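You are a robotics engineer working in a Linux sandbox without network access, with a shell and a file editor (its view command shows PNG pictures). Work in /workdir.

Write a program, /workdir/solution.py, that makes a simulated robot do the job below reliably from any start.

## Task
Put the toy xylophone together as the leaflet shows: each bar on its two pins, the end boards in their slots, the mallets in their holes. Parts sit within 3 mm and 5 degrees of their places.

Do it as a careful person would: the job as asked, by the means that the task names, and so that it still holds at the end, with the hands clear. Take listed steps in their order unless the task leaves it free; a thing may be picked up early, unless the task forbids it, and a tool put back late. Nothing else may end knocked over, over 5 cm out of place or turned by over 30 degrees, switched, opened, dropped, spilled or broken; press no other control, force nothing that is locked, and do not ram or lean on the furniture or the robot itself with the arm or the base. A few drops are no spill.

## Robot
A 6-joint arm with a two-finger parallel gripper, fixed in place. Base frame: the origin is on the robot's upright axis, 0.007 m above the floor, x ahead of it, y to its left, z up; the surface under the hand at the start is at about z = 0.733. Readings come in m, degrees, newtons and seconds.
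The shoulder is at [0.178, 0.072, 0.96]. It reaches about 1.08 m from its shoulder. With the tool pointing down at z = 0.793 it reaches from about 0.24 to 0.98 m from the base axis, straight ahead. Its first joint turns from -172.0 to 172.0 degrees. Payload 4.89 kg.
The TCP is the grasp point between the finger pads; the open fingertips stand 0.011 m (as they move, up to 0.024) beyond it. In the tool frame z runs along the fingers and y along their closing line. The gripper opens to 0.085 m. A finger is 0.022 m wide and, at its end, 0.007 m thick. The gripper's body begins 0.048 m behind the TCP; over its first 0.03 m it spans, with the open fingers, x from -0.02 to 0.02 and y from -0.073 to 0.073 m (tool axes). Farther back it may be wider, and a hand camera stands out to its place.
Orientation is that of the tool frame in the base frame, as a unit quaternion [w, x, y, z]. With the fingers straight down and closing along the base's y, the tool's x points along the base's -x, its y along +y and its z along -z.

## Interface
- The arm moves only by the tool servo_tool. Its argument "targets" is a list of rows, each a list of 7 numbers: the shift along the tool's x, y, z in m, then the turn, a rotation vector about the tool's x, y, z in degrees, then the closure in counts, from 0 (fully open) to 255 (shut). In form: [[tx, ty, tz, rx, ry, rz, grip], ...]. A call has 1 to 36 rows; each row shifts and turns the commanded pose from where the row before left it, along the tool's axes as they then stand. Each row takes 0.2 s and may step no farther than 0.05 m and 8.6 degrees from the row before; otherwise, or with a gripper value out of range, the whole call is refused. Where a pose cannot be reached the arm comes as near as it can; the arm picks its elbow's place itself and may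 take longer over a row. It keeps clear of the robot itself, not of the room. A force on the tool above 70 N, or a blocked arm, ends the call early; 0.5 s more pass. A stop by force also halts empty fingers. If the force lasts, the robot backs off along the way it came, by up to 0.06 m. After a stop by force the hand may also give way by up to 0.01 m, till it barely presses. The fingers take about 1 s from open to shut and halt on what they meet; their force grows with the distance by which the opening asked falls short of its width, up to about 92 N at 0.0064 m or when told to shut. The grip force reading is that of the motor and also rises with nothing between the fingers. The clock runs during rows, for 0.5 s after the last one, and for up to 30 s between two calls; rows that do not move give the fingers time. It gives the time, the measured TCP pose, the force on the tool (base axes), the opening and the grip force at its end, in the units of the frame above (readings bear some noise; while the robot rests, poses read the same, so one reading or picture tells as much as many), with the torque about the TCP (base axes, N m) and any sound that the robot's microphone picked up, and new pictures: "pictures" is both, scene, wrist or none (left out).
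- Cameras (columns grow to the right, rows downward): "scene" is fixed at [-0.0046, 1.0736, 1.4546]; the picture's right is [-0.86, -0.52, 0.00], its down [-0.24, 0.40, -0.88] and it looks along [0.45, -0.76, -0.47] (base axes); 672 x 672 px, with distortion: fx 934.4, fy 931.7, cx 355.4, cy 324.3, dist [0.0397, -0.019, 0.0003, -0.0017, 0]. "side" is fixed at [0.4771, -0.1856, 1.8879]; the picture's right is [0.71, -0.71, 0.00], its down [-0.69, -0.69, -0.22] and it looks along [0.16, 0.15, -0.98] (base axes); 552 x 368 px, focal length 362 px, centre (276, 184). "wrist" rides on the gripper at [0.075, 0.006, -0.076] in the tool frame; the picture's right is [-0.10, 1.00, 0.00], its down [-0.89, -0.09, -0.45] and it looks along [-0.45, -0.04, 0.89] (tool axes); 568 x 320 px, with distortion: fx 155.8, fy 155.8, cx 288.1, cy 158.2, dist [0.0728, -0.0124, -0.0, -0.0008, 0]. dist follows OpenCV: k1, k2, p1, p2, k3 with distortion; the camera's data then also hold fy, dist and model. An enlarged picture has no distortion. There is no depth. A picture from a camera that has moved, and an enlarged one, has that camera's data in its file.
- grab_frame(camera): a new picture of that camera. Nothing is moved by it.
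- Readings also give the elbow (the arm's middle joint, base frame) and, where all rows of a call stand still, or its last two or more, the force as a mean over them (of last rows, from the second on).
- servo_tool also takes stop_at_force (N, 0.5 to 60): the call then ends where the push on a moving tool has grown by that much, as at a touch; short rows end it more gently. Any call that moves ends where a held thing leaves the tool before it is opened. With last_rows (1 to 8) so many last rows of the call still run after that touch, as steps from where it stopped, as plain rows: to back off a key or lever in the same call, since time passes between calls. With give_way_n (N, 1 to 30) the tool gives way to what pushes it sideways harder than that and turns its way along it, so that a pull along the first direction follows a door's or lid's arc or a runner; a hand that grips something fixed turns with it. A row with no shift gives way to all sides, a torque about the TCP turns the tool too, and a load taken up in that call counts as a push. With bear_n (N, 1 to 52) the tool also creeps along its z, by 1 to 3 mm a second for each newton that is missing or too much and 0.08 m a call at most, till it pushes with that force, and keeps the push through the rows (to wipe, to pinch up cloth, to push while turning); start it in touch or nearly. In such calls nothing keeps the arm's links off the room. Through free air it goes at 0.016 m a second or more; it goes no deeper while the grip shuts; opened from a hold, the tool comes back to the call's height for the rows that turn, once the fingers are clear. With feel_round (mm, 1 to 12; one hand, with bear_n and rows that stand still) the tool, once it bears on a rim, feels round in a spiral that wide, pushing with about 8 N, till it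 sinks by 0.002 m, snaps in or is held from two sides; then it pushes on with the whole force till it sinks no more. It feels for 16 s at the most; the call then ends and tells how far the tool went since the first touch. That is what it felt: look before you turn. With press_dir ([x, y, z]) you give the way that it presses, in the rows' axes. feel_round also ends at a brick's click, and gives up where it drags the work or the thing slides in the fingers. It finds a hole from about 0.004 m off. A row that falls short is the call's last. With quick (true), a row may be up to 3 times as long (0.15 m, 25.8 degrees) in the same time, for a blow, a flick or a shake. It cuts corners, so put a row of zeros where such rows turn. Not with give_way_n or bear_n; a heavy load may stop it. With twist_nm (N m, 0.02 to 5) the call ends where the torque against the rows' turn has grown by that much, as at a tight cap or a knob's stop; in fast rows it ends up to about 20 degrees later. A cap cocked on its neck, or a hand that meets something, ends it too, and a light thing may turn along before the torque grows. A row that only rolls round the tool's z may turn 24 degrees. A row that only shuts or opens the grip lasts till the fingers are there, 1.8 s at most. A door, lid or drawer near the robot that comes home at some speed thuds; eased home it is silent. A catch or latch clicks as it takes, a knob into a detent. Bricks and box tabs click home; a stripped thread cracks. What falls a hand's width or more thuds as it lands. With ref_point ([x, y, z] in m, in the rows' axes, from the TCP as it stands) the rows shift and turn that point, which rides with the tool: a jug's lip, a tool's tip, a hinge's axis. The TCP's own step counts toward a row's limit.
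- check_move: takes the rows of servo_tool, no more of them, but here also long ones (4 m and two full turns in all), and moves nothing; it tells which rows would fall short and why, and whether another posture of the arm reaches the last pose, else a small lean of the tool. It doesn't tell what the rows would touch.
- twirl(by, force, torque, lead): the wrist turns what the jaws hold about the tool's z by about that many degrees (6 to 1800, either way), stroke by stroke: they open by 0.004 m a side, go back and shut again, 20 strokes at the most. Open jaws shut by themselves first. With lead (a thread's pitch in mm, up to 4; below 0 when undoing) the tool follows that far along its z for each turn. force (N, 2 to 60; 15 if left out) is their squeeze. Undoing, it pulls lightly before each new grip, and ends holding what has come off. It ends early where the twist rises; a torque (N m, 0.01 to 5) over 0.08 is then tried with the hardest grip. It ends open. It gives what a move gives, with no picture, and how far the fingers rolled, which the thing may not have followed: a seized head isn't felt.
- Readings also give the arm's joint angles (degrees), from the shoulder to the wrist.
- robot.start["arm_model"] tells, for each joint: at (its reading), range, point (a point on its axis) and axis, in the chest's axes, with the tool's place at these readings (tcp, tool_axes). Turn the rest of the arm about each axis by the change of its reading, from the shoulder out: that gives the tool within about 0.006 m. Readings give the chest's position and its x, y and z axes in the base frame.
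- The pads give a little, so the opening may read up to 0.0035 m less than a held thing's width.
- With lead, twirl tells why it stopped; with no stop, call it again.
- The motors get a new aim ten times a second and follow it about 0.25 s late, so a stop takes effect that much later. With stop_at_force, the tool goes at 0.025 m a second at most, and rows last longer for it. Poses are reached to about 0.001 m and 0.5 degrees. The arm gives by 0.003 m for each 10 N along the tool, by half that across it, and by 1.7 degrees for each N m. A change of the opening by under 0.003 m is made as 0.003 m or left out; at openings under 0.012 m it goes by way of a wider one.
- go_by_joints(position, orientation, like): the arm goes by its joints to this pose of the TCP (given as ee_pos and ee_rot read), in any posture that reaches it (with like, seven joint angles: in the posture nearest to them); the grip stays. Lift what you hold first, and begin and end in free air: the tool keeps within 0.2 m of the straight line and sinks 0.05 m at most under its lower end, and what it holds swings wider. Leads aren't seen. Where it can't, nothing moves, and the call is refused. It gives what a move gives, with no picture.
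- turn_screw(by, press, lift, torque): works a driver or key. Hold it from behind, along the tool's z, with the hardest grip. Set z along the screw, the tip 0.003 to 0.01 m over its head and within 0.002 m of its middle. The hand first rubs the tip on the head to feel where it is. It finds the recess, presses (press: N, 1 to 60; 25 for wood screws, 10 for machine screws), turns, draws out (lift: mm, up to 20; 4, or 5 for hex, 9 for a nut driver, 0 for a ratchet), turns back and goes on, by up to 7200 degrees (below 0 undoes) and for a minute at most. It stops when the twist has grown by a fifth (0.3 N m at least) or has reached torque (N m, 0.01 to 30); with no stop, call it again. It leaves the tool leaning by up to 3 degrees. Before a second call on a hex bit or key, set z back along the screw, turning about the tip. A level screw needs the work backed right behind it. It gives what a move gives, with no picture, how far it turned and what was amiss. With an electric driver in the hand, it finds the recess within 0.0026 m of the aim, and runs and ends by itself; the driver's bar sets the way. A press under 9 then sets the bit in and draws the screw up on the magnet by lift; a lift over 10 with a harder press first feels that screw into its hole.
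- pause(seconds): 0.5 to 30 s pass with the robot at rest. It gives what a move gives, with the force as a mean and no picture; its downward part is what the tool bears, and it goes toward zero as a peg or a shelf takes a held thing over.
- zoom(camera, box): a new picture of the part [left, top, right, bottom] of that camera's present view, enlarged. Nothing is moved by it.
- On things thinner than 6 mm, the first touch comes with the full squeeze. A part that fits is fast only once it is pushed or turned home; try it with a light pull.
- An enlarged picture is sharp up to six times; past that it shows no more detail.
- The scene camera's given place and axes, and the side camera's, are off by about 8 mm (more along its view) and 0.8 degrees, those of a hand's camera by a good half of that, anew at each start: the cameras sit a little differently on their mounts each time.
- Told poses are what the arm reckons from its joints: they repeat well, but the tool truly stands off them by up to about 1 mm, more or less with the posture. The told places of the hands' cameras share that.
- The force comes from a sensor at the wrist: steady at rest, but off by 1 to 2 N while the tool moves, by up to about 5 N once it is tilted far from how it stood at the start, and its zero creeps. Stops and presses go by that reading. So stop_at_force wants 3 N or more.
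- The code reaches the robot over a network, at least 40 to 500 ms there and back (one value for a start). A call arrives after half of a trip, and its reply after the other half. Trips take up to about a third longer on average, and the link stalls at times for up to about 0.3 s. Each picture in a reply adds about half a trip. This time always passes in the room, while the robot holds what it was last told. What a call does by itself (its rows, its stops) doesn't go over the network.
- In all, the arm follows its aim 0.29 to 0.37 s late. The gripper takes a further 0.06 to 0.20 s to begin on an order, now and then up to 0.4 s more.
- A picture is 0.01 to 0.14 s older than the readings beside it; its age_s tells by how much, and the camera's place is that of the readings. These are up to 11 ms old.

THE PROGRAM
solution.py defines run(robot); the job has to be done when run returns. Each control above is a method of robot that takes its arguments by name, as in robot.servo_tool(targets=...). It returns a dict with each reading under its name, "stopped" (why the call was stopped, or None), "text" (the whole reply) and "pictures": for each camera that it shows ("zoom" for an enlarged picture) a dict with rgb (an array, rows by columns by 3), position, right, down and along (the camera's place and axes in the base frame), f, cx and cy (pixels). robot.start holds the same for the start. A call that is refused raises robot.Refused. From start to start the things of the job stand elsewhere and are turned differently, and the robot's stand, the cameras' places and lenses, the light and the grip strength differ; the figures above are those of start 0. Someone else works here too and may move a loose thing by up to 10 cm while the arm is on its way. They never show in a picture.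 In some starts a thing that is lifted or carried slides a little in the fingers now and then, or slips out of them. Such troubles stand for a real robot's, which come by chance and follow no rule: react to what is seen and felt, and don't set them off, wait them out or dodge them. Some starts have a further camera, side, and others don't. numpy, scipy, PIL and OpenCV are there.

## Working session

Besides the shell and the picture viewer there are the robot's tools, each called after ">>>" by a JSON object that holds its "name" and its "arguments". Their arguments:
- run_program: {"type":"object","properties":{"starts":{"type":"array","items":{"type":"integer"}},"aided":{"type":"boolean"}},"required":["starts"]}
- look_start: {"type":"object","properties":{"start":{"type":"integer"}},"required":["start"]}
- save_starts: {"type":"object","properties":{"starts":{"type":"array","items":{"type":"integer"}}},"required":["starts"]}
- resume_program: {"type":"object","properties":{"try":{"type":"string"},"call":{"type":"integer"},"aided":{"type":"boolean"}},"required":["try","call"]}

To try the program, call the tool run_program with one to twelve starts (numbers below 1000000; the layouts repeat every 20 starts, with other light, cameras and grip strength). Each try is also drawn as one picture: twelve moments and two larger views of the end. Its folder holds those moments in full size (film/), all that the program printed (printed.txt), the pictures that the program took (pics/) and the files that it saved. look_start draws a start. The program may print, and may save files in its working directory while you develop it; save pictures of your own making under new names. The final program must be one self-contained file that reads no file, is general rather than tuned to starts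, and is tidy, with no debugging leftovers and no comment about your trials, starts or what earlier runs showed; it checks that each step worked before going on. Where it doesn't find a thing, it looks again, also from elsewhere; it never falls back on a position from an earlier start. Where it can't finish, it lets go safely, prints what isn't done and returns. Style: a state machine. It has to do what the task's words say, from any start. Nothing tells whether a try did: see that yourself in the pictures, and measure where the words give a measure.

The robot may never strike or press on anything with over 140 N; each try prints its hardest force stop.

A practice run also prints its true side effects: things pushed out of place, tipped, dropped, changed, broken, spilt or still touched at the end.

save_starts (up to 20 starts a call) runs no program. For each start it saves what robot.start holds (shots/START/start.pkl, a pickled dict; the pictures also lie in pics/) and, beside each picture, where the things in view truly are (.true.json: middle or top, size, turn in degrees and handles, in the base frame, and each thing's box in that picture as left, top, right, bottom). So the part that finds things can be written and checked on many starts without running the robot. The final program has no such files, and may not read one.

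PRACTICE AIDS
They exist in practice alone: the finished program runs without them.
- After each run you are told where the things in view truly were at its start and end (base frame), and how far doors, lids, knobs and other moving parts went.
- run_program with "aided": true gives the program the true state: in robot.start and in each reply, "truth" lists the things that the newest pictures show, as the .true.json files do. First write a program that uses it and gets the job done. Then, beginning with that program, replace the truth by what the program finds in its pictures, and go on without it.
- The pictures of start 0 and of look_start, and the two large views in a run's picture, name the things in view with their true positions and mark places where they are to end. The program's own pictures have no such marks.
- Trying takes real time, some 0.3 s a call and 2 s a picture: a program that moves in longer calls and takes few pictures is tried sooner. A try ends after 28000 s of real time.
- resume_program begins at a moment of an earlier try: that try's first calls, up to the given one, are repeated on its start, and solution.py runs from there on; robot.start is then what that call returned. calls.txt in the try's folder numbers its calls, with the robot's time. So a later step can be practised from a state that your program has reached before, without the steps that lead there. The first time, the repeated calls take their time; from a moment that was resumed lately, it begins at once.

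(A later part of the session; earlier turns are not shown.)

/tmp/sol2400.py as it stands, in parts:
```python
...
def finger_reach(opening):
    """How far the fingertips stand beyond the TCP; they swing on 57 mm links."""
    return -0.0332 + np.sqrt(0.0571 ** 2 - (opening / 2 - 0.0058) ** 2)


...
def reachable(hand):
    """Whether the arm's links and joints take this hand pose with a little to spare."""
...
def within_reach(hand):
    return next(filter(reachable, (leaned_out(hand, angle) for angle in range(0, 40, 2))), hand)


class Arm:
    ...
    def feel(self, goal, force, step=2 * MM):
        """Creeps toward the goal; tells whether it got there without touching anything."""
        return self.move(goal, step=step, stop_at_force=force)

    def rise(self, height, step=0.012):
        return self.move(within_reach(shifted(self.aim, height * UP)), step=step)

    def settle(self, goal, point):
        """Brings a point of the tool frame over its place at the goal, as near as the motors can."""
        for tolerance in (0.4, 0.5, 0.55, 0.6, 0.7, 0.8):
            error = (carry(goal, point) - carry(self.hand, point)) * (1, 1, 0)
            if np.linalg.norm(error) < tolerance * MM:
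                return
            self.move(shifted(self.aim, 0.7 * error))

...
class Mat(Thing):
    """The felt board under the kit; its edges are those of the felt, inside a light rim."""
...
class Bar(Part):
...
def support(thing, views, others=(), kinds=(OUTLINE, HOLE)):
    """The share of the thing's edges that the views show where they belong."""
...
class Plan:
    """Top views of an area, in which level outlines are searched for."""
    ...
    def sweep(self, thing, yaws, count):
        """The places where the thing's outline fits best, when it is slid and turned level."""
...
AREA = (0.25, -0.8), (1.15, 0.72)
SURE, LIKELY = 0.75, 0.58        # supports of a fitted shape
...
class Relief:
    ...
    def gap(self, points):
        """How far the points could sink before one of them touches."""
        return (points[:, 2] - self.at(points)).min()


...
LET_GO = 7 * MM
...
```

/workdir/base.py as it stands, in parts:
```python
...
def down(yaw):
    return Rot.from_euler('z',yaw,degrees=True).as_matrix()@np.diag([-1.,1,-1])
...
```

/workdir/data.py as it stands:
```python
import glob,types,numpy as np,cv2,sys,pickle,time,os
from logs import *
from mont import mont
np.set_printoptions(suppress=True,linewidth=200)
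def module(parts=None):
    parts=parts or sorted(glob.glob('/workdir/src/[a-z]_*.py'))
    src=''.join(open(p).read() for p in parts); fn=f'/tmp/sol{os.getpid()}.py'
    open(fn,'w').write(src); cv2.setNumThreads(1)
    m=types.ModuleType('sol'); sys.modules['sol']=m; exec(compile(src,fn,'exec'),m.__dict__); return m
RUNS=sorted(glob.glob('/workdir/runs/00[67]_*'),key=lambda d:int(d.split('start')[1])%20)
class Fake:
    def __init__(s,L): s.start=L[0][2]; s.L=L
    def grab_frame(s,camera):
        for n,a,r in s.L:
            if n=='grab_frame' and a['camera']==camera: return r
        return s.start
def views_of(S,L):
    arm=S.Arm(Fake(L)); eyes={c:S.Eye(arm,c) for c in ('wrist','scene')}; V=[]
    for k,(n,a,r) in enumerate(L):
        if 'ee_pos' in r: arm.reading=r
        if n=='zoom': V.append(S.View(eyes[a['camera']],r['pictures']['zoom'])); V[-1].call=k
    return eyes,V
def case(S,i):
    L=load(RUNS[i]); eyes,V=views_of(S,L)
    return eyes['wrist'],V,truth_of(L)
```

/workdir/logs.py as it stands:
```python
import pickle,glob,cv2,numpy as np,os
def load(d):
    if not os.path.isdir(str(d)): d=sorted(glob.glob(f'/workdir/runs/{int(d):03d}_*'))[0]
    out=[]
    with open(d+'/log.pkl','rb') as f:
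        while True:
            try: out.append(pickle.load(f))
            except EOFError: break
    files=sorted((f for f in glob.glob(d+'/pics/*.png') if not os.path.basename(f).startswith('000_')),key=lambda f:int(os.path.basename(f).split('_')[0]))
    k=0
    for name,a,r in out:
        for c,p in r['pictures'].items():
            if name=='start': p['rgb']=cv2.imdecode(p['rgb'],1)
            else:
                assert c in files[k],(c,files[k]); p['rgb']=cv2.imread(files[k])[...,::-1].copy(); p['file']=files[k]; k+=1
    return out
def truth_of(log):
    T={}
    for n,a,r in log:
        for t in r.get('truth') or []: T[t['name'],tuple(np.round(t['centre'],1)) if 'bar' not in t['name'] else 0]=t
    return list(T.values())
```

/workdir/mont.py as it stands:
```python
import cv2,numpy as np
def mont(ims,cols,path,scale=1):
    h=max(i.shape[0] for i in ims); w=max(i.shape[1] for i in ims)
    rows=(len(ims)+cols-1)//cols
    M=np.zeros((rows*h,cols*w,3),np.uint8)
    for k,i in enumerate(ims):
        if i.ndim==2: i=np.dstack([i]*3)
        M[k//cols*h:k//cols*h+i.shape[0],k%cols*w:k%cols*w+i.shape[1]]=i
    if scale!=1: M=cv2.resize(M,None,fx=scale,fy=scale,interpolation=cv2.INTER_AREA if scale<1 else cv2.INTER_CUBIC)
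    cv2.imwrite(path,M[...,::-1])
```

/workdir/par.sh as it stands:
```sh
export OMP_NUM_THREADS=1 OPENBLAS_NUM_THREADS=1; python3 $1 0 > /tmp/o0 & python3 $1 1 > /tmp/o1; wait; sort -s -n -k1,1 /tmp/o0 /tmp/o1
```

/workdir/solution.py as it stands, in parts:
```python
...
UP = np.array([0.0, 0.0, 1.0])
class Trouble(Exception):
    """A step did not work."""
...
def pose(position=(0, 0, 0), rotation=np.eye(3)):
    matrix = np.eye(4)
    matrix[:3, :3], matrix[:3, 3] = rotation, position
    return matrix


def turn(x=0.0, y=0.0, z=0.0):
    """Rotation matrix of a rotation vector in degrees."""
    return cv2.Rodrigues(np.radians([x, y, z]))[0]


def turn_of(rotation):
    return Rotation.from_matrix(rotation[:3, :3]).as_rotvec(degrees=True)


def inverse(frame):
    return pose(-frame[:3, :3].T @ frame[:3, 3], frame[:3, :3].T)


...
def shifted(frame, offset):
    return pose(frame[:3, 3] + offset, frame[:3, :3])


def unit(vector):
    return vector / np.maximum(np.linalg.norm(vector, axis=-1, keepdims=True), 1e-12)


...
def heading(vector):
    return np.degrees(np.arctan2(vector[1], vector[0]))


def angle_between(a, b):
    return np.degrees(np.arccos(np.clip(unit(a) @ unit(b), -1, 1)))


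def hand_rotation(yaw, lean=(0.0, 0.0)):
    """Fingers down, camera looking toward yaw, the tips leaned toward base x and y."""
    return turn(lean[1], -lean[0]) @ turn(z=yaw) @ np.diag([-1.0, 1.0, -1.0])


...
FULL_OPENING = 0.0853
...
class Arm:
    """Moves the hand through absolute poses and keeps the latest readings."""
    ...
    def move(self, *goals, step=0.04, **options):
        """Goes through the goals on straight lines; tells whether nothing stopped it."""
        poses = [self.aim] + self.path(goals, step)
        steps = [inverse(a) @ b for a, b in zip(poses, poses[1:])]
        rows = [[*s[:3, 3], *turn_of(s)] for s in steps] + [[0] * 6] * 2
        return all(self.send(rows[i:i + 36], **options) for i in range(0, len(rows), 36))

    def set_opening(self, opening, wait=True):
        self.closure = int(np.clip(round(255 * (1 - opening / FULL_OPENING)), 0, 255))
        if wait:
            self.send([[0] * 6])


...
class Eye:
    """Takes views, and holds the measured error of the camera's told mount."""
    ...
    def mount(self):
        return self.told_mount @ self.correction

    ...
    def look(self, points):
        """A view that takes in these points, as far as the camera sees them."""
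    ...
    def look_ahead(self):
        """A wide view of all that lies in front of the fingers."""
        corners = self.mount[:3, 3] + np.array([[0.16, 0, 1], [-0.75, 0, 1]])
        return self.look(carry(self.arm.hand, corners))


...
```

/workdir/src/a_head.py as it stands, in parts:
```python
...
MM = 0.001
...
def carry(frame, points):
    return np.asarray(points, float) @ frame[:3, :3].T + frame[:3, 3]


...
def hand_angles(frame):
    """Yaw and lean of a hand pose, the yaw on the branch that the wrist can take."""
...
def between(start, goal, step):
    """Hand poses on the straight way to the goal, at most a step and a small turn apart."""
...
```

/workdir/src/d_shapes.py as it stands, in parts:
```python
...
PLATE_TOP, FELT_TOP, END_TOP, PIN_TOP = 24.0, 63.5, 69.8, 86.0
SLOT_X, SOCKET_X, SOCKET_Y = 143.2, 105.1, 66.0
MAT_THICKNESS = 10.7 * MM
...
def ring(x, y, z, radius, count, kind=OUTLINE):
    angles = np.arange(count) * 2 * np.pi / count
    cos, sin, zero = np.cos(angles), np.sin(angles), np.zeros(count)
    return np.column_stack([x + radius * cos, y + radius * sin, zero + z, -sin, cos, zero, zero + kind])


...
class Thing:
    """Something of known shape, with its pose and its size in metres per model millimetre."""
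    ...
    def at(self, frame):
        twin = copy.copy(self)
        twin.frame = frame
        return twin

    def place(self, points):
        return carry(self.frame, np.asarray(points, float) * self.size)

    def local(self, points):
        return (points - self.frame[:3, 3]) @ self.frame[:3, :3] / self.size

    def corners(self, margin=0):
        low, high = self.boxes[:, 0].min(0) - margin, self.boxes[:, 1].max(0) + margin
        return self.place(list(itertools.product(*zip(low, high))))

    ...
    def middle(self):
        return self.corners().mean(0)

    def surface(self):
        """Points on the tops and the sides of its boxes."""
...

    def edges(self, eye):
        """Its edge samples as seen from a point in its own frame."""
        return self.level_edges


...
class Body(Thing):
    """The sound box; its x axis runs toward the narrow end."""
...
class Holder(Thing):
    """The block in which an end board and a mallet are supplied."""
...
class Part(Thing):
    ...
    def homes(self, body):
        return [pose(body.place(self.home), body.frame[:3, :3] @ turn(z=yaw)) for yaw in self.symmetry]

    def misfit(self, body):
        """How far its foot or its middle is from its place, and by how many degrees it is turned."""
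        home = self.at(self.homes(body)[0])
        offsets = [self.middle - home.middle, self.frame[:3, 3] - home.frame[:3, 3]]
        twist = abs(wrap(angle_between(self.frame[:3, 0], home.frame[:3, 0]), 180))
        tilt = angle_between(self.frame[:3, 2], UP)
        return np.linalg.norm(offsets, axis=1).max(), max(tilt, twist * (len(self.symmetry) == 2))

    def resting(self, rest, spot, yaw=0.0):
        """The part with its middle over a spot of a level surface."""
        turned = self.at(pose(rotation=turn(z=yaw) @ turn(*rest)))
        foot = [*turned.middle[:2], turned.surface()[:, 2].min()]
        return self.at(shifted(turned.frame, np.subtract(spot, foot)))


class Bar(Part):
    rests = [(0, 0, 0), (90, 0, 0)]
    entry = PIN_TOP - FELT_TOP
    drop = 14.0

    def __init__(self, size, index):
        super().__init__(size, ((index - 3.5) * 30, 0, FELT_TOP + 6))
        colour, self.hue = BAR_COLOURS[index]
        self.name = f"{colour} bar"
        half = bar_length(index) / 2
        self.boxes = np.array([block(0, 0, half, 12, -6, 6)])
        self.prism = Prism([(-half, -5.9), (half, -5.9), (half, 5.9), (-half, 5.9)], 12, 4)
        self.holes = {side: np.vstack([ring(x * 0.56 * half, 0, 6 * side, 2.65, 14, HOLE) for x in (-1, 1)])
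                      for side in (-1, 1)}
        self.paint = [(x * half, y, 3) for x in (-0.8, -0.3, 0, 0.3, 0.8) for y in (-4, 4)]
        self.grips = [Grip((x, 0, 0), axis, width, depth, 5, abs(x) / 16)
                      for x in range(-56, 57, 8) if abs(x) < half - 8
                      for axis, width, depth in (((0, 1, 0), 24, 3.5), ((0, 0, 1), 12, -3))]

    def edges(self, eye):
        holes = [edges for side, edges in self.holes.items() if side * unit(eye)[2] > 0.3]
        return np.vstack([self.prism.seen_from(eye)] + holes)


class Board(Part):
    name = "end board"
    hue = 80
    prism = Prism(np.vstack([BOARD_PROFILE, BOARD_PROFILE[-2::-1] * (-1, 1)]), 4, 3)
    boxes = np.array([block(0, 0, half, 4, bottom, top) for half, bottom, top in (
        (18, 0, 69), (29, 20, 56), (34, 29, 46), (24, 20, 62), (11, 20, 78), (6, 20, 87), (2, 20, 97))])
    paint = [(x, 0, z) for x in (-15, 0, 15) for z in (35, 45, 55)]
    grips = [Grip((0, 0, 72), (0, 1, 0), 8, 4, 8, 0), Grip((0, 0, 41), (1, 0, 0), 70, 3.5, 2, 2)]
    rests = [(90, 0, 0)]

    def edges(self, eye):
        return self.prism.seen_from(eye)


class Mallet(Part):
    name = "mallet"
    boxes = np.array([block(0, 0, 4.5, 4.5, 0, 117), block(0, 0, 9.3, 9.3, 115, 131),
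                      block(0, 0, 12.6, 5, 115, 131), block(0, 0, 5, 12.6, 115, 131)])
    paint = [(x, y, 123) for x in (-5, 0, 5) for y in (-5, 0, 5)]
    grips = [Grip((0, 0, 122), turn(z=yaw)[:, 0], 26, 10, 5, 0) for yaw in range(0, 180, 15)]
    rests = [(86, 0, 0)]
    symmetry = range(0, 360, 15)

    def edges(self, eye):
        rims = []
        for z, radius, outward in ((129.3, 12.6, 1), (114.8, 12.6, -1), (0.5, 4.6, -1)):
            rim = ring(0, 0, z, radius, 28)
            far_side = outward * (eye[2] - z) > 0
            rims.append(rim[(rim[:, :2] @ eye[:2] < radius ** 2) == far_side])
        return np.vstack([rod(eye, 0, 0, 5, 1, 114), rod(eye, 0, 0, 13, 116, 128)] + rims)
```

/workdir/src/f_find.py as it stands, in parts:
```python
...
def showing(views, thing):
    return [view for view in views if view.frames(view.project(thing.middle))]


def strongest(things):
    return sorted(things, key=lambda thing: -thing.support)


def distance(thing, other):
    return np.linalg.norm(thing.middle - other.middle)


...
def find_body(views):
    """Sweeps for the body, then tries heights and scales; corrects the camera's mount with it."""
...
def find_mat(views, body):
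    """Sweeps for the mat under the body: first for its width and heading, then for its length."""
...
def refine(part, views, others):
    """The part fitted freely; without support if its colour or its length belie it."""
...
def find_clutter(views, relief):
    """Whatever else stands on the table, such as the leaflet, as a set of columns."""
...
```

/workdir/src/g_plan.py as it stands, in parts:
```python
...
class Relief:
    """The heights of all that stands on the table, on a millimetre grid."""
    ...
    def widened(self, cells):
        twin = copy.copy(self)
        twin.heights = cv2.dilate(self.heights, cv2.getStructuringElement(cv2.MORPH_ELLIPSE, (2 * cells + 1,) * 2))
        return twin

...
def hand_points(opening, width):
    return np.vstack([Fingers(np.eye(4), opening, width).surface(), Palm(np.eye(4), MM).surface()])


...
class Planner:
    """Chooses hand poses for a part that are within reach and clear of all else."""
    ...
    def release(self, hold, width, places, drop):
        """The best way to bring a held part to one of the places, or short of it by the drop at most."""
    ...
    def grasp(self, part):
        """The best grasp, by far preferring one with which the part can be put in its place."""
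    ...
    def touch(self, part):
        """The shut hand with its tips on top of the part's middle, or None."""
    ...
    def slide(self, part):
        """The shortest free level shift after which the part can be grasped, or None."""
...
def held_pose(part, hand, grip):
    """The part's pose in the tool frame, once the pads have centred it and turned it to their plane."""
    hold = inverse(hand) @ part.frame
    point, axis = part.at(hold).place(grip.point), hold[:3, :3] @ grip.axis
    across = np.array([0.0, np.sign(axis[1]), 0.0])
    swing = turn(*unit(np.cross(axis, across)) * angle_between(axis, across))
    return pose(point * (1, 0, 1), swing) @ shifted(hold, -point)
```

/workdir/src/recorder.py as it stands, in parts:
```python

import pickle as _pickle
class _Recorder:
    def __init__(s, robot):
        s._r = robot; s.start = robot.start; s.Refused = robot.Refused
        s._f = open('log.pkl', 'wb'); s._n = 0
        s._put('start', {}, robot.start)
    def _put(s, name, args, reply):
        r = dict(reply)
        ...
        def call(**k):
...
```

```bash
cd /workdir && cat > t13.py <<'E'
from data import *
S=module(); MM=1e-3
for i in range(int(sys.argv[1]),20,2):
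    bf,sz,mf,ms,H,PF=pickle.load(open(f'cal/scene{i}.pkl','rb')); t0=time.time()
    b=S.Body(bf,sz); mat=S.Mat(mf,ms); H=[S.Holder(h,sz) for h in H]
    parts=[S.Bar(sz,k) for k in range(8)]+[S.Board(sz,(x,0,S.END_TOP-20)) for x in (-S.SLOT_X,S.SLOT_X)]+[S.Mallet(sz,(S.SOCKET_X,y,4)) for y in (66,-66)]
    for p,f in zip(parts,PF): p.frame=f
    o=[]
    for p in parts:
        R=S.Relief(bf[2,3]-S.MAT_THICKNESS,[b,mat]+H+[q for q in parts if q is not p]); P=S.Planner(R,b)
        g=P.grasp(p)
        if g is None: o.append('%s NONE slide %s %s'%(p.name,P.slide(p),P.touch(p) is not None)); continue
        hold=S.held_pose(p,g.hand,g.grip); r=P.release(hold,g.width,p.homes(b),p.drop*sz[0])
        if g.cost>2: o.append('%s c%.1f off%d ang%s op%.0f tip%.1f %s'%(p.name[:4],g.cost,g.grip.point[0],np.round(S.hand_angles(g.hand)),(g.opening-g.width)*1e3,p.local(S.carry(g.hand,(0,0,S.finger_reach(g.width))))[2],'short %.1f'%(r.short*1e3) if r else 'PARK'))
        p.frame=p.homes(b)[0]
    print(i,' | '.join(o),'t %.1f'%(time.time()-t0))
E
bash par.sh t13.py
```

```text
0 blue c2.6 off8 ang[-18.  18.  -4.] op13 tip-0.3 short 11.2 t 1.1
1  t 1.0
2  t 0.9
3 teal c2.7 off0 ang[-83.   6.   1.] op6 tip-3.4 short 10.6 | blue c4.5 off24 ang[84. -1.  0.] op13 tip-3.5 short 13.1 | purp c5.9 off-40 ang[21. 28. 11.] op13 tip2.0 short 10.7 t 1.5
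4 blue c2.9 off-40 ang[-35.   0.   1.] op13 tip-3.5 short 14.6 | purp c4.3 off40 ang[-9. 12.  0.] op13 tip-1.4 short 11.4 t 1.1
5 red  c3.3 off8 ang[ 4.  0. -6.] op13 tip-2.6 short 3.9 | purp c3.7 off-24 ang[-2.  0.  5.] op13 tip-3.5 short 11.7 t 1.1
6 oran c4.4 off-48 ang[24.  2. -5.] op13 tip-3.5 short 14.5 | gree c2.7 off-32 ang[11. -0.  2.] op13 tip-3.5 short 14.5 t 1.2
7 red  c2.4 off0 ang[31.  5.  3.] op13 tip-2.2 short 5.7 | oran c8.8 off0 ang[-85.  10.   1.] op13 tip-0.9 short 7.9 t 1.9
8  t 0.8
9 red  c6.2 off0 ang[-87.  13.   1.] op13 tip-0.0 short 1.6 | oran c7.8 off-8 ang[90. 14. 12.] op13 tip2.0 short 7.9 | yell c5.5 off48 ang[ 4.  0. -4.] op13 tip-1.7 short 12.9 t 1.9
10 red  c5.0 off0 ang[-86.  -9. -13.] op13 tip-1.1 short 5.6 | yell c2.1 off32 ang[11. -0.  0.] op13 tip-3.5 short 13.7 | teal c2.4 off0 ang[-60.   5.   3.] op13 tip-2.6 short 10.1 | purp c3.9 off0 ang[64. -4. 28.] op13 tip1.2 short 11.4 | end  c2.1 off0 ang[-27.   3.  -7.] op13 tip69.1 short 0.0 t 1.1
11 blue c2.8 off-40 ang[-4.  0.  3.] op13 tip-3.5 short 12.6 t 0.9
12 yell c4.6 off48 ang[-3. 12.  1.] op13 tip-1.1 short 10.2 t 1.1
13 red  c3.3 off48 ang[-6. -0. -1.] op13 tip-3.5 short 14.5 t 1.0
14 red  c2.1 off0 ang[-4. -0. -5.] op13 tip-3.3 short 4.7 | purp c3.4 off0 ang[-94.  -1.   0.] op13 tip-3.5 short 10.3 | pink c2.3 off-16 ang[-14.  -6.  -1.] op13 tip-2.3 short 12.6 t 1.0
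15 oran c3.0 off0 ang[-10.  -1.  -7.] op13 tip-2.4 short 9.1 | teal c2.8 off0 ang[19. 23.  7.] op13 tip1.3 short 10.0 t 1.0
16 blue c2.9 off0 ang[-27.   9.   4.] op13 tip-2.1 short 10.1 t 1.0
17  t 0.9
18 yell c6.5 off40 ang[-12.  35.  -8.] op13 tip2.5 short 11.4 | teal c3.5 off0 ang[ 0. -0.  6.] op13 tip-2.9 short 11.0 | blue c6.7 off-16 ang[-84.  11.   1.] op13 tip0.8 short 10.2 t 2.5
19 oran c6.6 off56 ang[-19.   7.   0.] op6 tip-1.6 short 10.3 t 1.7
```

```bash
cd /workdir && cat > src/h_scene.py <<'E'


# ------------------------------------------------------------------ what is known of the table

class Scene:
    """The body, the mat, the holders, the clutter, and the parts in the leaflet's order."""

    def __init__(self, body, views):
        size = body.size
        self.body, self.mat = body, find_mat(views, body)
        self.holders, self.clutter = [], Thing(np.eye(4), MM)
        self.parts = ([Bar(size, index) for index in range(8)]
                      + [Board(size, (x, 0, END_TOP - Board.entry)) for x in (-SLOT_X, SLOT_X)]
                      + [Mallet(size, (SOCKET_X, y, PLATE_TOP - Mallet.entry)) for y in (SOCKET_Y, -SOCKET_Y)])

    @property
    def level(self):
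        return self.body.frame[2, 3]

    @property
    def known(self):
        return [part for part in self.parts if part.known]

    def others(self, part=None):
        return [self.body, *self.holders, *(other for other in self.known if other is not part)]

    def relief(self, without=None):
        return Relief(self.level - MAT_THICKNESS, [self.mat, self.clutter, *self.others(without)])

    def planner(self, part):
        return Planner(self.relief(without=part), self.body)

    def track_body(self, views, guess=None):
        """Fits the body anew, and moves the parts on it along; tells whether the views show it."""
        body = fit(guess or self.body, views, (3, 2, 1, 0.6), self.known + self.holders, shift=(5, 5, 0), yaw=2)
        if body.support < 0.5:
            return False
        for part in self.parts:
            if part.seated:
                part.frame = body.frame @ inverse(self.body.frame) @ part.frame
        self.body = body
        return True

    def track(self, part, views):
        """Fits the part anew; tells whether it is about where it was."""
        found = refine(part, views, self.others(part))
        part.known = found.support > LIKELY
        if part.known:
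            part.frame = part.upright(found.frame)
        return part.known

    def update(self, views):
        """Checks the things that the views cover, and looks for those that are missing."""
        plan = Plan(views, *AREA)
        if len(showing(views, self.body)) > 1 and not self.track_body(views):
            for guess in plan.sweep(self.body, range(0, 360, 2), 1):
                self.track_body(views, guess)
        for part in self.known:
            if not part.seated and len(showing(views, part)) > 1:
                self.track(part, showing(views, part))
        for part in reversed(self.parts):
            found, holder = (None, None) if part.known else find_part(part, plan, self.body, self.others())
            if found:
                part.frame, part.known = part.upright(found.frame), True
            if holder:
                self.holders = [old for old in self.holders if distance(old, holder) > 0.13] + [holder]

    def free_spots(self):
        """Places on the bare table along the mat's near side, the roomiest first."""
        relief, side = self.relief(), np.sign(self.mat.local(np.zeros(3))[1])
        spots = self.mat.place([(x, side * 215, -MAT_THICKNESS / MM) for x in (0, -90, 90, -180, 180, -270, 270)])
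        around = np.vstack([ring(0, 0, 0, radius, 60)[:, :3] for radius in np.arange(0, 0.08, 0.008)])
        return [spot for spot in spots if relief.gap(spot + around) > -2 * MM]
E
cat > src/i_job.py <<'E'


# ------------------------------------------------------------------ the job

SURVEY_HEIGHT = 1.12
CRUISE = 0.175                   # above the mat, and so above everything of the kit
HOVER = 0.03
SEATED = (2 * MM, 3.0)
NUDGES = np.array([(0, 0), (0, 0), (1, 0), (-1, 0), (0, 1), (0, -1), (1, 1), (-1, -1), (1, -1), (-1, 1)]) * MM
MAX_STEPS_PER_PART = 90

State = enum.Enum("State", "SURVEY CHOOSE INSPECT SEARCH GRASP DRAG CARRY PARK INSERT PRESS REVIEW GIVE_UP END")


def survey_poses(yaw=0.0):
    """Hand poses high over the table, in rows; the last row looks at what stands at the back."""
    columns = (-0.42, -0.14, 0.14, 0.42)
    rows = [(0.42, 0, columns), (0.55, 0, columns), (0.68, 0, columns), (0.78, 8, columns),
            (0.66, 42, (-0.55, -0.4, -0.25, -0.05, 0.15, 0.35))]
    return [pose((x, y, SURVEY_HEIGHT), hand_rotation(yaw, (lean, 0)))
            for number, (x, lean, ys) in enumerate(rows) for y in ys[::(-1) ** number]]


class Assembly:
    """The state machine. Each state is a method that returns the next state."""

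    def __init__(self, robot):
        self.robot = robot
        self.arm = Arm(robot)
        self.eye = Eye(self.arm, "wrist")
        self.eyes = [self.eye]
        self.scene = None
        self.part = None             # the part whose turn it is
        self.views = []              # the latest close views of it
        self.hold = None             # its pose in the tool frame, while it is held
        self.width = None
        self.tries = collections.Counter()
        self.reviews = 0

    def run(self):
        state = State.SURVEY
        while state is not State.END:
            state = self.step(state)

    def step(self, state):
        self.tries[state] += 1
        try:
            if sum(self.tries.values()) > MAX_STEPS_PER_PART and state is not State.GIVE_UP:
                raise Trouble(f"too many tries with the {self.part.name}")
            return getattr(self, state.name.lower())()
        except (Trouble, self.robot.Refused) as trouble:
            print(f"Trouble: {trouble}.")
            return State.END if state is State.GIVE_UP else State.GIVE_UP

    # -------------------------------------------------------------- moving and looking

    def outline(self):
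        """Points of the hand and of what it holds, in the tool frame."""
        opening = round(max(self.arm.opening, 0), 3)
        points = hand_points(opening, opening)
        return points if self.hold is None else np.vstack([points, self.part.at(self.hold).surface()])

    def travel(self, goal):
        """Goes up, across and down to the goal, clear of all that is known."""
        relief, points = self.scene.relief(without=None if self.hold is None else self.part), self.outline()
        relief = relief.widened(8)
        for height in self.scene.level + CRUISE + 0.02 * np.arange(9):
            ends = [within_reach(shifted(end, max(height - carry(end, points)[:, 2].min(), 0) * UP))
                    for end in (self.arm.aim, goal)]
            if all(relief.gap(carry(hand, points)) > 0.01 for hand in between(*ends, 0.015)):
                break
        return self.arm.move(*ends, goal)

    def viewpoint(self, target, span, yaw=0.0, lean=(0.0, 0.0)):
        """A hand pose that has the target this far from the camera, in front of the fingers."""
        relief = self.scene.relief().widened(8) if self.scene else Relief(0, [])
        sight = self.eye.mount[:3, 3] + span * unit(np.array([-0.25, 0.0, 1.0]))
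        for extra in range(0, 45, 3):
            rotation = hand_rotation(yaw, lean + extra * unit(target[:2]))
            hand = pose(target - rotation @ sight, rotation)
            if reachable(hand) and relief.gap(carry(hand, self.outline())) > 0.02:
                return hand
        return within_reach(pose((*target[:2], SURVEY_HEIGHT), hand_rotation(yaw)))

    def look_at(self, thing, margin):
        """Close views of a thing from two sides."""
        yaw = heading(thing.middle)
        hands = [self.viewpoint(thing.middle, 0.3, yaw, side * 18 * turn(z=yaw)[:2, 1]) for side in (-1, 1)]
        views = []
        for hand in sorted(hands, key=lambda hand: np.linalg.norm(hand[:3, 3] - self.arm.aim[:3, 3])):
            self.travel(hand)
            views.append(self.eye.look(thing.corners(margin)))
        return views

    def tour(self, hands):
        """Wide views from hand poses at the survey's height."""
        self.arm.rise(SURVEY_HEIGHT - self.arm.aim[2, 3], step=0.035)
        views = []
        for hand in hands:
            self.arm.move(within_reach(hand))
            views.append(self.eye.look_ahead())
        return views

    def calibrate(self, body, views):
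        """Looks at the body from ever more different sides, to fix its pose and the camera's mount."""
        views = showing(views, body)
        for yaw, lean, span in ((0, (0, 0), 0.26), (0, (0, 28), 0.3), (35, (22, 0), 0.3), (80, (0, 0), 0.33),
                                (0, (0, -28), 0.3), (-80, (0, 0), 0.33)):
            self.arm.move(self.viewpoint(body.middle, span, yaw, lean))
            views.append(self.eye.look(body.corners()))
            body = fit(body, views, (6, 4, 2, 1), scale=0.1, mount=1)
        return fit(body, views, (1, 0.6, 0.6), scale=0.1, mount=1)

    def measure_hold(self, views):
        """Fits the held part; tells whether it is still in the fingers."""
        part, hand = self.part, self.arm.hand
        if not self.arm.gripping:
            return False
        trials = []
        for pitch in (0, 8, -8, 16, -16, 25, -25, 35, -35):
            pivot = pose((0, 0, finger_reach(self.width) - 8 * MM))
            guess = part.at(hand @ pivot @ pose(rotation=turn(y=pitch)) @ inverse(pivot) @ self.hold)
            pinched = np.abs(self.hold[1, :3])
            swing = 0.3 + 10 * pinched
            trials.append(fit(guess, views, (8, 5, 3, 2, 1, 0.6), self.scene.others(part),
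                              shift=10.2 - 10 * pinched, tilt=swing[:2], yaw=swing[2]))
            if trials[-1].support > SURE:
                break
        found = strongest(trials)[0]
        if found.support > 0.45:
            self.hold = inverse(hand) @ found.frame
        part.frame = hand @ self.hold
        return True

    def let_go(self):
        """Opens a little and draws the hand away; the part is expected where it was set down."""
        self.hold = None
        self.arm.set_opening(min(self.width + LET_GO, FULL_OPENING))
        self.arm.rise(0.045)
        return State.INSPECT

    def lose(self):
        print(f"The {self.part.name} is not in the fingers.")
        self.part.frame, self.part.known, self.hold = self.arm.hand @ self.hold, False, None
        return State.SEARCH

    # -------------------------------------------------------------- states

    def survey(self):
        """Looks over the whole table and finds everything on it."""
        if self.tries[State.SURVEY] > 3:
            raise Trouble("the xylophone's body is not to be seen")
        views = self.tour(survey_poses(yaw=(0, 30, -30)[self.tries[State.SURVEY] - 1]))
        body = find_body(views)
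        if body.support > 0.4:
            body = self.calibrate(body, views)
        if body.support < SURE:
            return State.SURVEY
        self.scene = Scene(body, views)
        self.scene.update(views)
        self.scene.clutter = find_clutter(views, self.scene.relief())
        side_eye = Eye(self.arm, "scene")
        if find_camera(side_eye.look(body.corners(30)), self.scene.body, self.scene.known + self.scene.holders):
            self.eyes.append(side_eye)
        return State.CHOOSE

    def choose(self):
        """Takes the next part in the leaflet's order."""
        self.tries.clear()
        waiting = [part for part in self.scene.parts if not part.seated]
        if not waiting:
            return State.REVIEW
        self.part = waiting[0]
        return State.INSPECT if all(part.known for part in waiting) else State.SEARCH

    def inspect(self):
        """Looks closely at the part: is it where it was, and is that its place?"""
        part, scene = self.part, self.scene
        self.arm.set_opening(FULL_OPENING)
        on_body = part.misfit(scene.body)[0] < 0.04
        self.views = self.look_at(part, 45 if on_body else 12)
        if on_body:
            scene.track_body(self.views)
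        if not scene.track(part, self.views):
            return State.SEARCH
        if np.less(part.misfit(scene.body), SEATED).all():
            print(f"The {part.name} is in its place.")
            part.seated = True
            return State.CHOOSE
        return State.GRASP

    def search(self):
        """Looks for what is missing: around the part's last place, then over the whole table."""
        part, views = self.part, []
        self.arm.set_opening(FULL_OPENING)
        x, y = unit(part.middle[:2]) * np.clip(np.hypot(*part.middle[:2]), 0.47, 0.8)
        nearby = [pose((x + dx, y + dy, SURVEY_HEIGHT), hand_rotation(0))
                  for dx, dy in ((-0.1, 0), (-0.03, -0.1), (0.05, 0), (-0.03, 0.1))]
        for hands in (nearby, survey_poses(), survey_poses(yaw=40)):
            views += self.tour(hands)
            self.scene.update(views)
            if part.known:
                return State.INSPECT
        raise Trouble(f"the {part.name} is not to be seen")

    def grasp(self):
        """Takes the part, after a last look from just above it, and lifts it."""
        part, arm, others = self.part, self.arm, self.scene.others(self.part)
        grasp = self.scene.planner(part).grasp(part)
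        if grasp is None:
            return State.DRAG
        hover = shifted(grasp.hand, -HOVER * grasp.way)
        arm.set_opening(grasp.opening)
        if not self.travel(hover):
            return State.SEARCH
        arm.settle(hover, (0, 0, finger_reach(grasp.width)))
        view = self.eye.look(part.corners(5))
        seen = fit(part, self.views + [view], (2, 1, 0.6), others, tilt=5)
        if support(seen, [view], others) < 0.4 and self.tries[State.GRASP] % 3:
            return State.INSPECT
        if not arm.feel(shifted(arm.aim, HOVER * grasp.way), force=6, step=4 * MM):
            if arm.hand[2, 3] - grasp.hand[2, 3] > 3 * MM:
                return State.SEARCH
        arm.set_opening(grasp.width - 5.5 * MM)
        self.hold, self.width = held_pose(seen, arm.hand, grasp.grip), grasp.width
        if not arm.gripping or arm.opening > grasp.width + 4 * MM:
            return self.let_go()
        arm.rise(HOVER, step=6 * MM)
        return State.CARRY

    def drag(self):
        """Slides a part that cannot be grasped to a freer place, with the fingertips on top of it."""
        part, arm, planner = self.part, self.arm, self.scene.planner(self.part)
        hand, shift = planner.touch(part), planner.slide(part)
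        if hand is None or shift is None:
            raise Trouble(f"there is no room for the fingers at the {part.name}")
        arm.set_opening(0)
        if self.travel(shifted(hand, 0.015 * UP)) and not arm.feel(shifted(hand, -4 * MM * UP), force=4):
            arm.move(shifted(arm.aim, shift), step=5 * MM, bear_n=5)
            part.frame = shifted(part.frame, shift)
        return State.SEARCH

    def carry(self):
        """Checks how the part sits in the fingers and brings it over its place."""
        part, scene = self.part, self.scene
        if not self.measure_hold([self.eye.look(part.at(self.arm.hand @ self.hold).corners(8))]):
            return self.lose()
        release = scene.planner(part).release(self.hold, self.width, part.homes(scene.body), part.drop * part.size[0] + MM)
        if release is None:
            return State.PARK
        self.tries[State.INSERT] = 0
        arrived = self.travel(shifted(release.hand, (part.entry * part.size[0] + 0.015) * UP))
        return State.INSERT if arrived else State.CARRY

    def insert(self):
        """Measures the part against the body, lines it up, and lowers it by feel."""
        part, scene, arm = self.part, self.scene, self.arm
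        if self.tries[State.INSERT] > len(NUDGES):
            raise Trouble(f"the {part.name} does not go into its place")
        points = np.vstack([part.at(arm.hand @ self.hold).corners(5), part.at(part.homes(scene.body)[0]).corners(25)])
        views = [eye.look(points) for eye in self.eyes]
        if not self.measure_hold(views):
            return self.lose()
        scene.track_body(views)
        release = scene.planner(part).release(self.hold, self.width, part.homes(scene.body), part.drop * part.size[0] + 2 * MM)
        if release is None:
            return State.PARK
        entry = part.entry * part.size[0] + 4 * MM
        above = shifted(release.hand, entry * UP)
        arm.move(shifted(above, 0.011 * UP), above, step=6 * MM)
        arm.settle(shifted(above, [*NUDGES[self.tries[State.INSERT] - 1], 0]), self.hold[:3, 3])
        depth = arm.hand[2, 3] - release.hand[2, 3] - (release.short or -2 * MM)
        arm.feel(shifted(arm.aim, -depth * UP), force=5)
        if arm.hand[2, 3] - release.hand[2, 3] < release.short + 3 * MM:
            part.frame = release.hand @ self.hold
            return self.let_go()
        arm.move(shifted(above, 0.011 * UP), step=8 * MM)
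        return State.INSERT

    def park(self):
        """Lays the part down on the bare table, to take it again in a better way."""
        part, arm, planner = self.part, self.arm, self.scene.planner(self.part)
        for spot, rest in itertools.product(self.scene.free_spots(), part.parked):
            places = [part.resting(rest, spot, yaw).frame for yaw in range(0, 360, 30)]
            release = planner.release(self.hold, self.width, places, 6 * MM)
            if release:
                if not self.travel(shifted(release.hand, HOVER * UP)):
                    return State.CARRY
                arm.feel(shifted(release.hand, -2 * MM * UP), force=4, step=3 * MM)
                part.frame = release.hand @ self.hold
                return self.let_go()
        raise Trouble(f"there is no way to lay the {part.name} down")

    def review(self):
        """Looks at the finished xylophone; a part that has shifted gets another turn."""
        self.reviews += 1
        scene = self.scene
        views = self.look_at(scene.body, 35)
        if not scene.track_body(views):
            scene.update(self.tour(survey_poses()))
            views = self.look_at(scene.body, 35)
        for part in scene.parts:
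            part.seated = scene.track(part, views) and np.less(part.misfit(scene.body), SEATED).all()
            part.known = True
        if not all(part.seated for part in scene.parts):
            return State.CHOOSE if self.reviews < 3 else State.GIVE_UP
        print("The xylophone is complete.")
        return State.END

    def give_up(self):
        """Sets down what is held, clears the hand and says what is left to do."""
        left = [part.name for part in self.scene.parts if not part.seated] if self.scene else ["all parts"]
        print("Not in place:", ", ".join(left))
        if self.hold is not None:
            self.park()
        self.arm.rise(SURVEY_HEIGHT - self.arm.aim[2, 3], step=0.035)
        return State.END


def run(robot):
    Assembly(robot).run()
E
python3 - <<'E'
p='/workdir/src/d_shapes.py'; s=open(p).read()
s=s.replace('''    def resting(self, rest, spot, yaw=0.0):''','''    def upright(self, frame):
        """Of the frames that describe the same placing, the one that is most like that at home."""
        return frame

    def resting(self, rest, spot, yaw=0.0):''')
s=s.replace('''    def edges(self, eye):
        holes = [''','''    def upright(self, frame):
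        return frame if frame[2, 2] > 0 else frame @ pose(rotation=turn(x=180))

    def edges(self, eye):
        holes = [''')
s=s.replace("    rests = [(0, 0, 0), (90, 0, 0)]\n","    rests = [(0, 0, 0), (90, 0, 0)]\n    parked = [(0, 0, 0), (50, 0, 0), (-50, 0, 0)]\n")
s=s.replace("    rests = [(90, 0, 0)]\n","    rests = [(90, 0, 0)]\n    parked = [(90, 0, 0), (-90, 0, 0), (0, 0, 0)]\n")
s=s.replace("    rests = [(86, 0, 0)]\n","    rests = [(86, 0, 0)]\n    parked = [86 * turn(z=yaw)[:, 0] for yaw in range(0, 360, 15)]\n")
open(p,'w').write(s)
E
cat > src/dev.py <<'E'

import time as _time, sys as _sys
_LOG=open('dev.txt','w')
def note(*a): print(*a,file=_LOG,flush=True)
np.set_printoptions(suppress=True,precision=1,linewidth=200)
def _wrap(cls,name,after):
    f=getattr(cls,name)
    def g(s,*a,**k):
        before=dict(vars(s)); r=f(s,*a,**k); after(s,before,r,*a,**k); return r
    setattr(cls,name,g)
_fit=fit; _last=[]
def fit(*a,**k):
    r=_fit(*a,**k); _last.append(r.support); del _last[:-12]; return r
_step=Assembly.step
def _step2(s,state):
    globals()['JOB']=s
    note('== %s %s call %d t=%.0f'%(state.name,s.part.name if s.part else '',s.robot._n,s.arm.reading['time_s'])); return _step(s,state)
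Assembly.step=_step2
def _d(a,b): 
    d=inverse(a)@b; return '%s %s'%(d[:3,3]*1e3,turn_of(d))
_wrap(Assembly,'measure_hold',lambda s,b,r,v: note('  hold',r,_d(b['hold'],s.hold),'sup %.2f'%_last[-1],['%.2f'%support(s.part,[x],s.scene.others(s.part)) for x in v],'open %.1f/%.1f'%(s.arm.opening*1e3,s.width*1e3)))
_wrap(Scene,'track_body',lambda s,b,r,v,g=None: note('  body',r,_d(b['body'].frame,s.body.frame),'sup %.2f'%_last[-1]))
_wrap(Arm,'feel',lambda s,b,r,g,**k: note('  feel',r,(s.hand[:3,3]-g[:3,3])*1e3,s.reading['force'],s.reading['stopped']))
_wrap(Arm,'settle',lambda s,b,r,g,p: note('  settle',(carry(g,p)-carry(s.hand,p))*1e3))
_wrap(Arm,'send',lambda s,b,r,*a,**k: (not r and 'stop_at_force' not in k or 'sound' in s.reading['text']) and note('  SEND',r,s.reading['stopped'],[l for l in s.reading['text'].split('\n') if 'sound' in l or 'short' in l or 'row' in l]))
_wrap(Planner,'grasp',lambda s,b,r,p: note('  grasp',r and 'c%.1f %s ang%s op%.0f'%(r.cost,r.grip.point,hand_angles(r.hand),(r.opening-r.width)*1e3)))
_track=Scene.track
def _track2(s,p,v):
    f=p.frame; r=_track(s,p,v); m=p.misfit(s.body)
    note('  track',p.name,r,_d(f,p.frame),'sup %.2f'%_last[-1],'misfit %.1f %.1f'%(m[0]*1e3,m[1]),'tilt %.1f'%angle_between(p.frame[:3,2],UP)); return r
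Scene.track=_track2
_fc=find_camera
def find_camera(v,*a):
    r=_fc(v,*a); note('  camera',r,'%.2f'%_last[-1],_d(np.eye(4),v.eye.correction)); return r
_fp=find_part
def find_part(p,*a):
    r=_fp(p,*a); note('  find',p.name,r[0] and '%.2f %s tilt %.0f'%(r[0].support,r[0].middle*1e3,angle_between(r[0].frame[:3,2],UP))); return r
def run(robot):
    Assembly(robot if hasattr(robot,'REPLAY') else _Recorder(robot)).run()
E
cat > build.sh <<'E'
cd /workdir
if [ "$1" = final ]; then cat src/[a-z]_*.py > solution.py; else cat src/[a-z]_*.py src/recorder.py src/dev.py $1 > solution.py; fi
python3 -m py_compile solution.py && wc -l solution.py
E
sed -i "s/robot if hasattr(robot,'REPLAY') else/robot if 'Replay' in type(robot).__name__ else/" src/dev.py; bash build.sh
```

```text
1476 solution.py
```

>>> {"name": "run_program", "arguments": {"starts": [1,2], "aided": true}}

```text
start 1: the program ran to its end; ended at 1727 s after 951 calls; force stops 0; side effects: none; picture: runs/008_start1/film.png
truly, at the start (base frame, m): xylophone body middle [0.632, 0.098, 0.797], turned -88.0 degrees; red xylophone bar middle [0.599, 0.324, 0.758], turned -105.0 degrees; orange xylophone bar middle [0.624, -0.168, 0.758], turned -106.0 degrees; yellow xylophone bar middle [0.792, 0.202, 0.758], turned -178.0 degrees; green xylophone bar middle [0.623, -0.354, 0.748], turned 102.0 degrees; teal xylophone bar middle [0.62, 0.492, 0.758], turned 100.0 degrees; blue xylophone bar middle [0.485, -0.088, 0.748], turned 179.0 degrees; purple xylophone bar middle [0.759, 0.509, 0.758], turned 69.0 degrees; pink xylophone bar middle [0.762, -0.277, 0.758], turned 93.0 degrees; gold end board middle [0.753, 0.344, 0.808], turned -80.0 degrees; toy mallet middle [0.741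, 0.415, 0.826], turned -18.0 degrees; gold end board middle [0.776, -0.202, 0.808], turned -95.0 degrees; toy mallet middle [0.781, -0.129, 0.826], turned -25.0 degrees
truly, at the end (base frame, m): xylophone body middle [0.633, 0.098, 0.797], turned -88.0 degrees; red xylophone bar middle [0.629, 0.207, 0.825], turned -88.0 degrees; orange xylophone bar middle [0.631, 0.176, 0.825], turned -89.0 degrees; yellow xylophone bar middle [0.632, 0.144, 0.825], turned 92.0 degrees; green xylophone bar middle [0.632, 0.114, 0.825], turned 90.0 degrees; teal xylophone bar middle [0.634, 0.083, 0.825], turned 93.0 degrees; blue xylophone bar middle [0.634, 0.053, 0.825], turned -88.0 degrees; purple xylophone bar middle [0.635, 0.022, 0.825], turned 92.0 degrees; pink xylophone bar middle [0.636, -0.01, 0.825], turned 92.0 degrees; gold end board middle [0.753, 0.344, 0.808], turned -80.0 degrees; toy mallet middle [0.741, 0.415, 0.826], turned -18.0 degrees; gold end board middle [0.629, 0.247, 0.855], turned -88.0 degrees; toy mallet middle [0.767, -0.072, 0.826], turned -29.0 degrees; holding block middle [0.748, 0.374, 0.765], turned 100.0 degrees; grey felt board middle [0.672, 0.108, 0.747], turned -87.0 degrees
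The red bar is in its place.
The orange bar is in its place.
The yellow bar is in its place.
The green bar is in its place.
The teal bar is in its place.
The blue bar is in its place.
The purple bar is in its place.
The pink bar is in its place.
Trouble: too many tries with the end board.
Not in place: end board, end board, mallet, mallet

start 2: the program ran to its end; ended at 1405 s after 714 calls; force stops 0; side effects: none; picture: runs/008_start2/film.png
truly, at the start (base frame, m): xylophone body middle [0.565, 0.045, 0.796], turned -82.0 degrees; red xylophone bar middle [0.731, 0.026, 0.759], turned -66.0 degrees; orange xylophone bar middle [0.461, 0.27, 0.759], turned -82.0 degrees; yellow xylophone bar middle [0.66, 0.418, 0.759], turned 127.0 degrees; green xylophone bar middle [0.658, -0.338, 0.759], turned 102.0 degrees; teal xylophone bar middle [0.562, 0.418, 0.759], turned 138.0 degrees; blue xylophone bar middle [0.515, -0.21, 0.759], turned 141.0 degrees; purple xylophone bar middle [0.725, 0.192, 0.759], turned 150.0 degrees; pink xylophone bar middle [0.529, -0.333, 0.759], turned 20.0 degrees; gold end board middle [0.655, 0.249, 0.807], turned -94.0 degrees; toy mallet middle [0.659, 0.319, 0.824], turned 165.0 degrees; gold end board middle [0.706, -0.202, 0.807], turned 79.0 degrees; toy mallet middle [0.692, -0.272, 0.824], turned -65.0 degrees; holding block middle [0.7, -0.232, 0.765], turned -101.0 degrees; grey felt board middle [0.613, 0.026, 0.747], turned -84.0 degrees
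truly, at the end (base frame, m): xylophone body middle [0.565, 0.045, 0.796], turned -82.0 degrees; red xylophone bar middle [0.405, 0.005, 0.748], turned -90.0 degrees; orange xylophone bar middle [0.461, 0.27, 0.759], turned -82.0 degrees; yellow xylophone bar middle [0.66, 0.418, 0.759], turned 127.0 degrees; green xylophone bar middle [0.658, -0.338, 0.759], turned 102.0 degrees; teal xylophone bar middle [0.562, 0.418, 0.759], turned 138.0 degrees; blue xylophone bar middle [0.515, -0.21, 0.759], turned 141.0 degrees; purple xylophone bar middle [0.725, 0.192, 0.759], turned 150.0 degrees; pink xylophone bar middle [0.529, -0.333, 0.759], turned 20.0 degrees; gold end board middle [0.655, 0.249, 0.807], turned -94.0 degrees; toy mallet middle [0.659, 0.319, 0.824], turned 165.0 degrees; gold end board middle [0.706, -0.202, 0.807], turned 79.0 degrees; toy mallet middle [0.692, -0.271, 0.824], turned -65.0 degrees; grey felt board middle [0.613, 0.026, 0.747], turned -84.0 degrees
Trouble: too many tries with the red bar.
Not in place: red bar, orange bar, yellow bar, green bar, teal bar, blue bar, purple bar, pink bar, end board, end board, mallet, mallet
```

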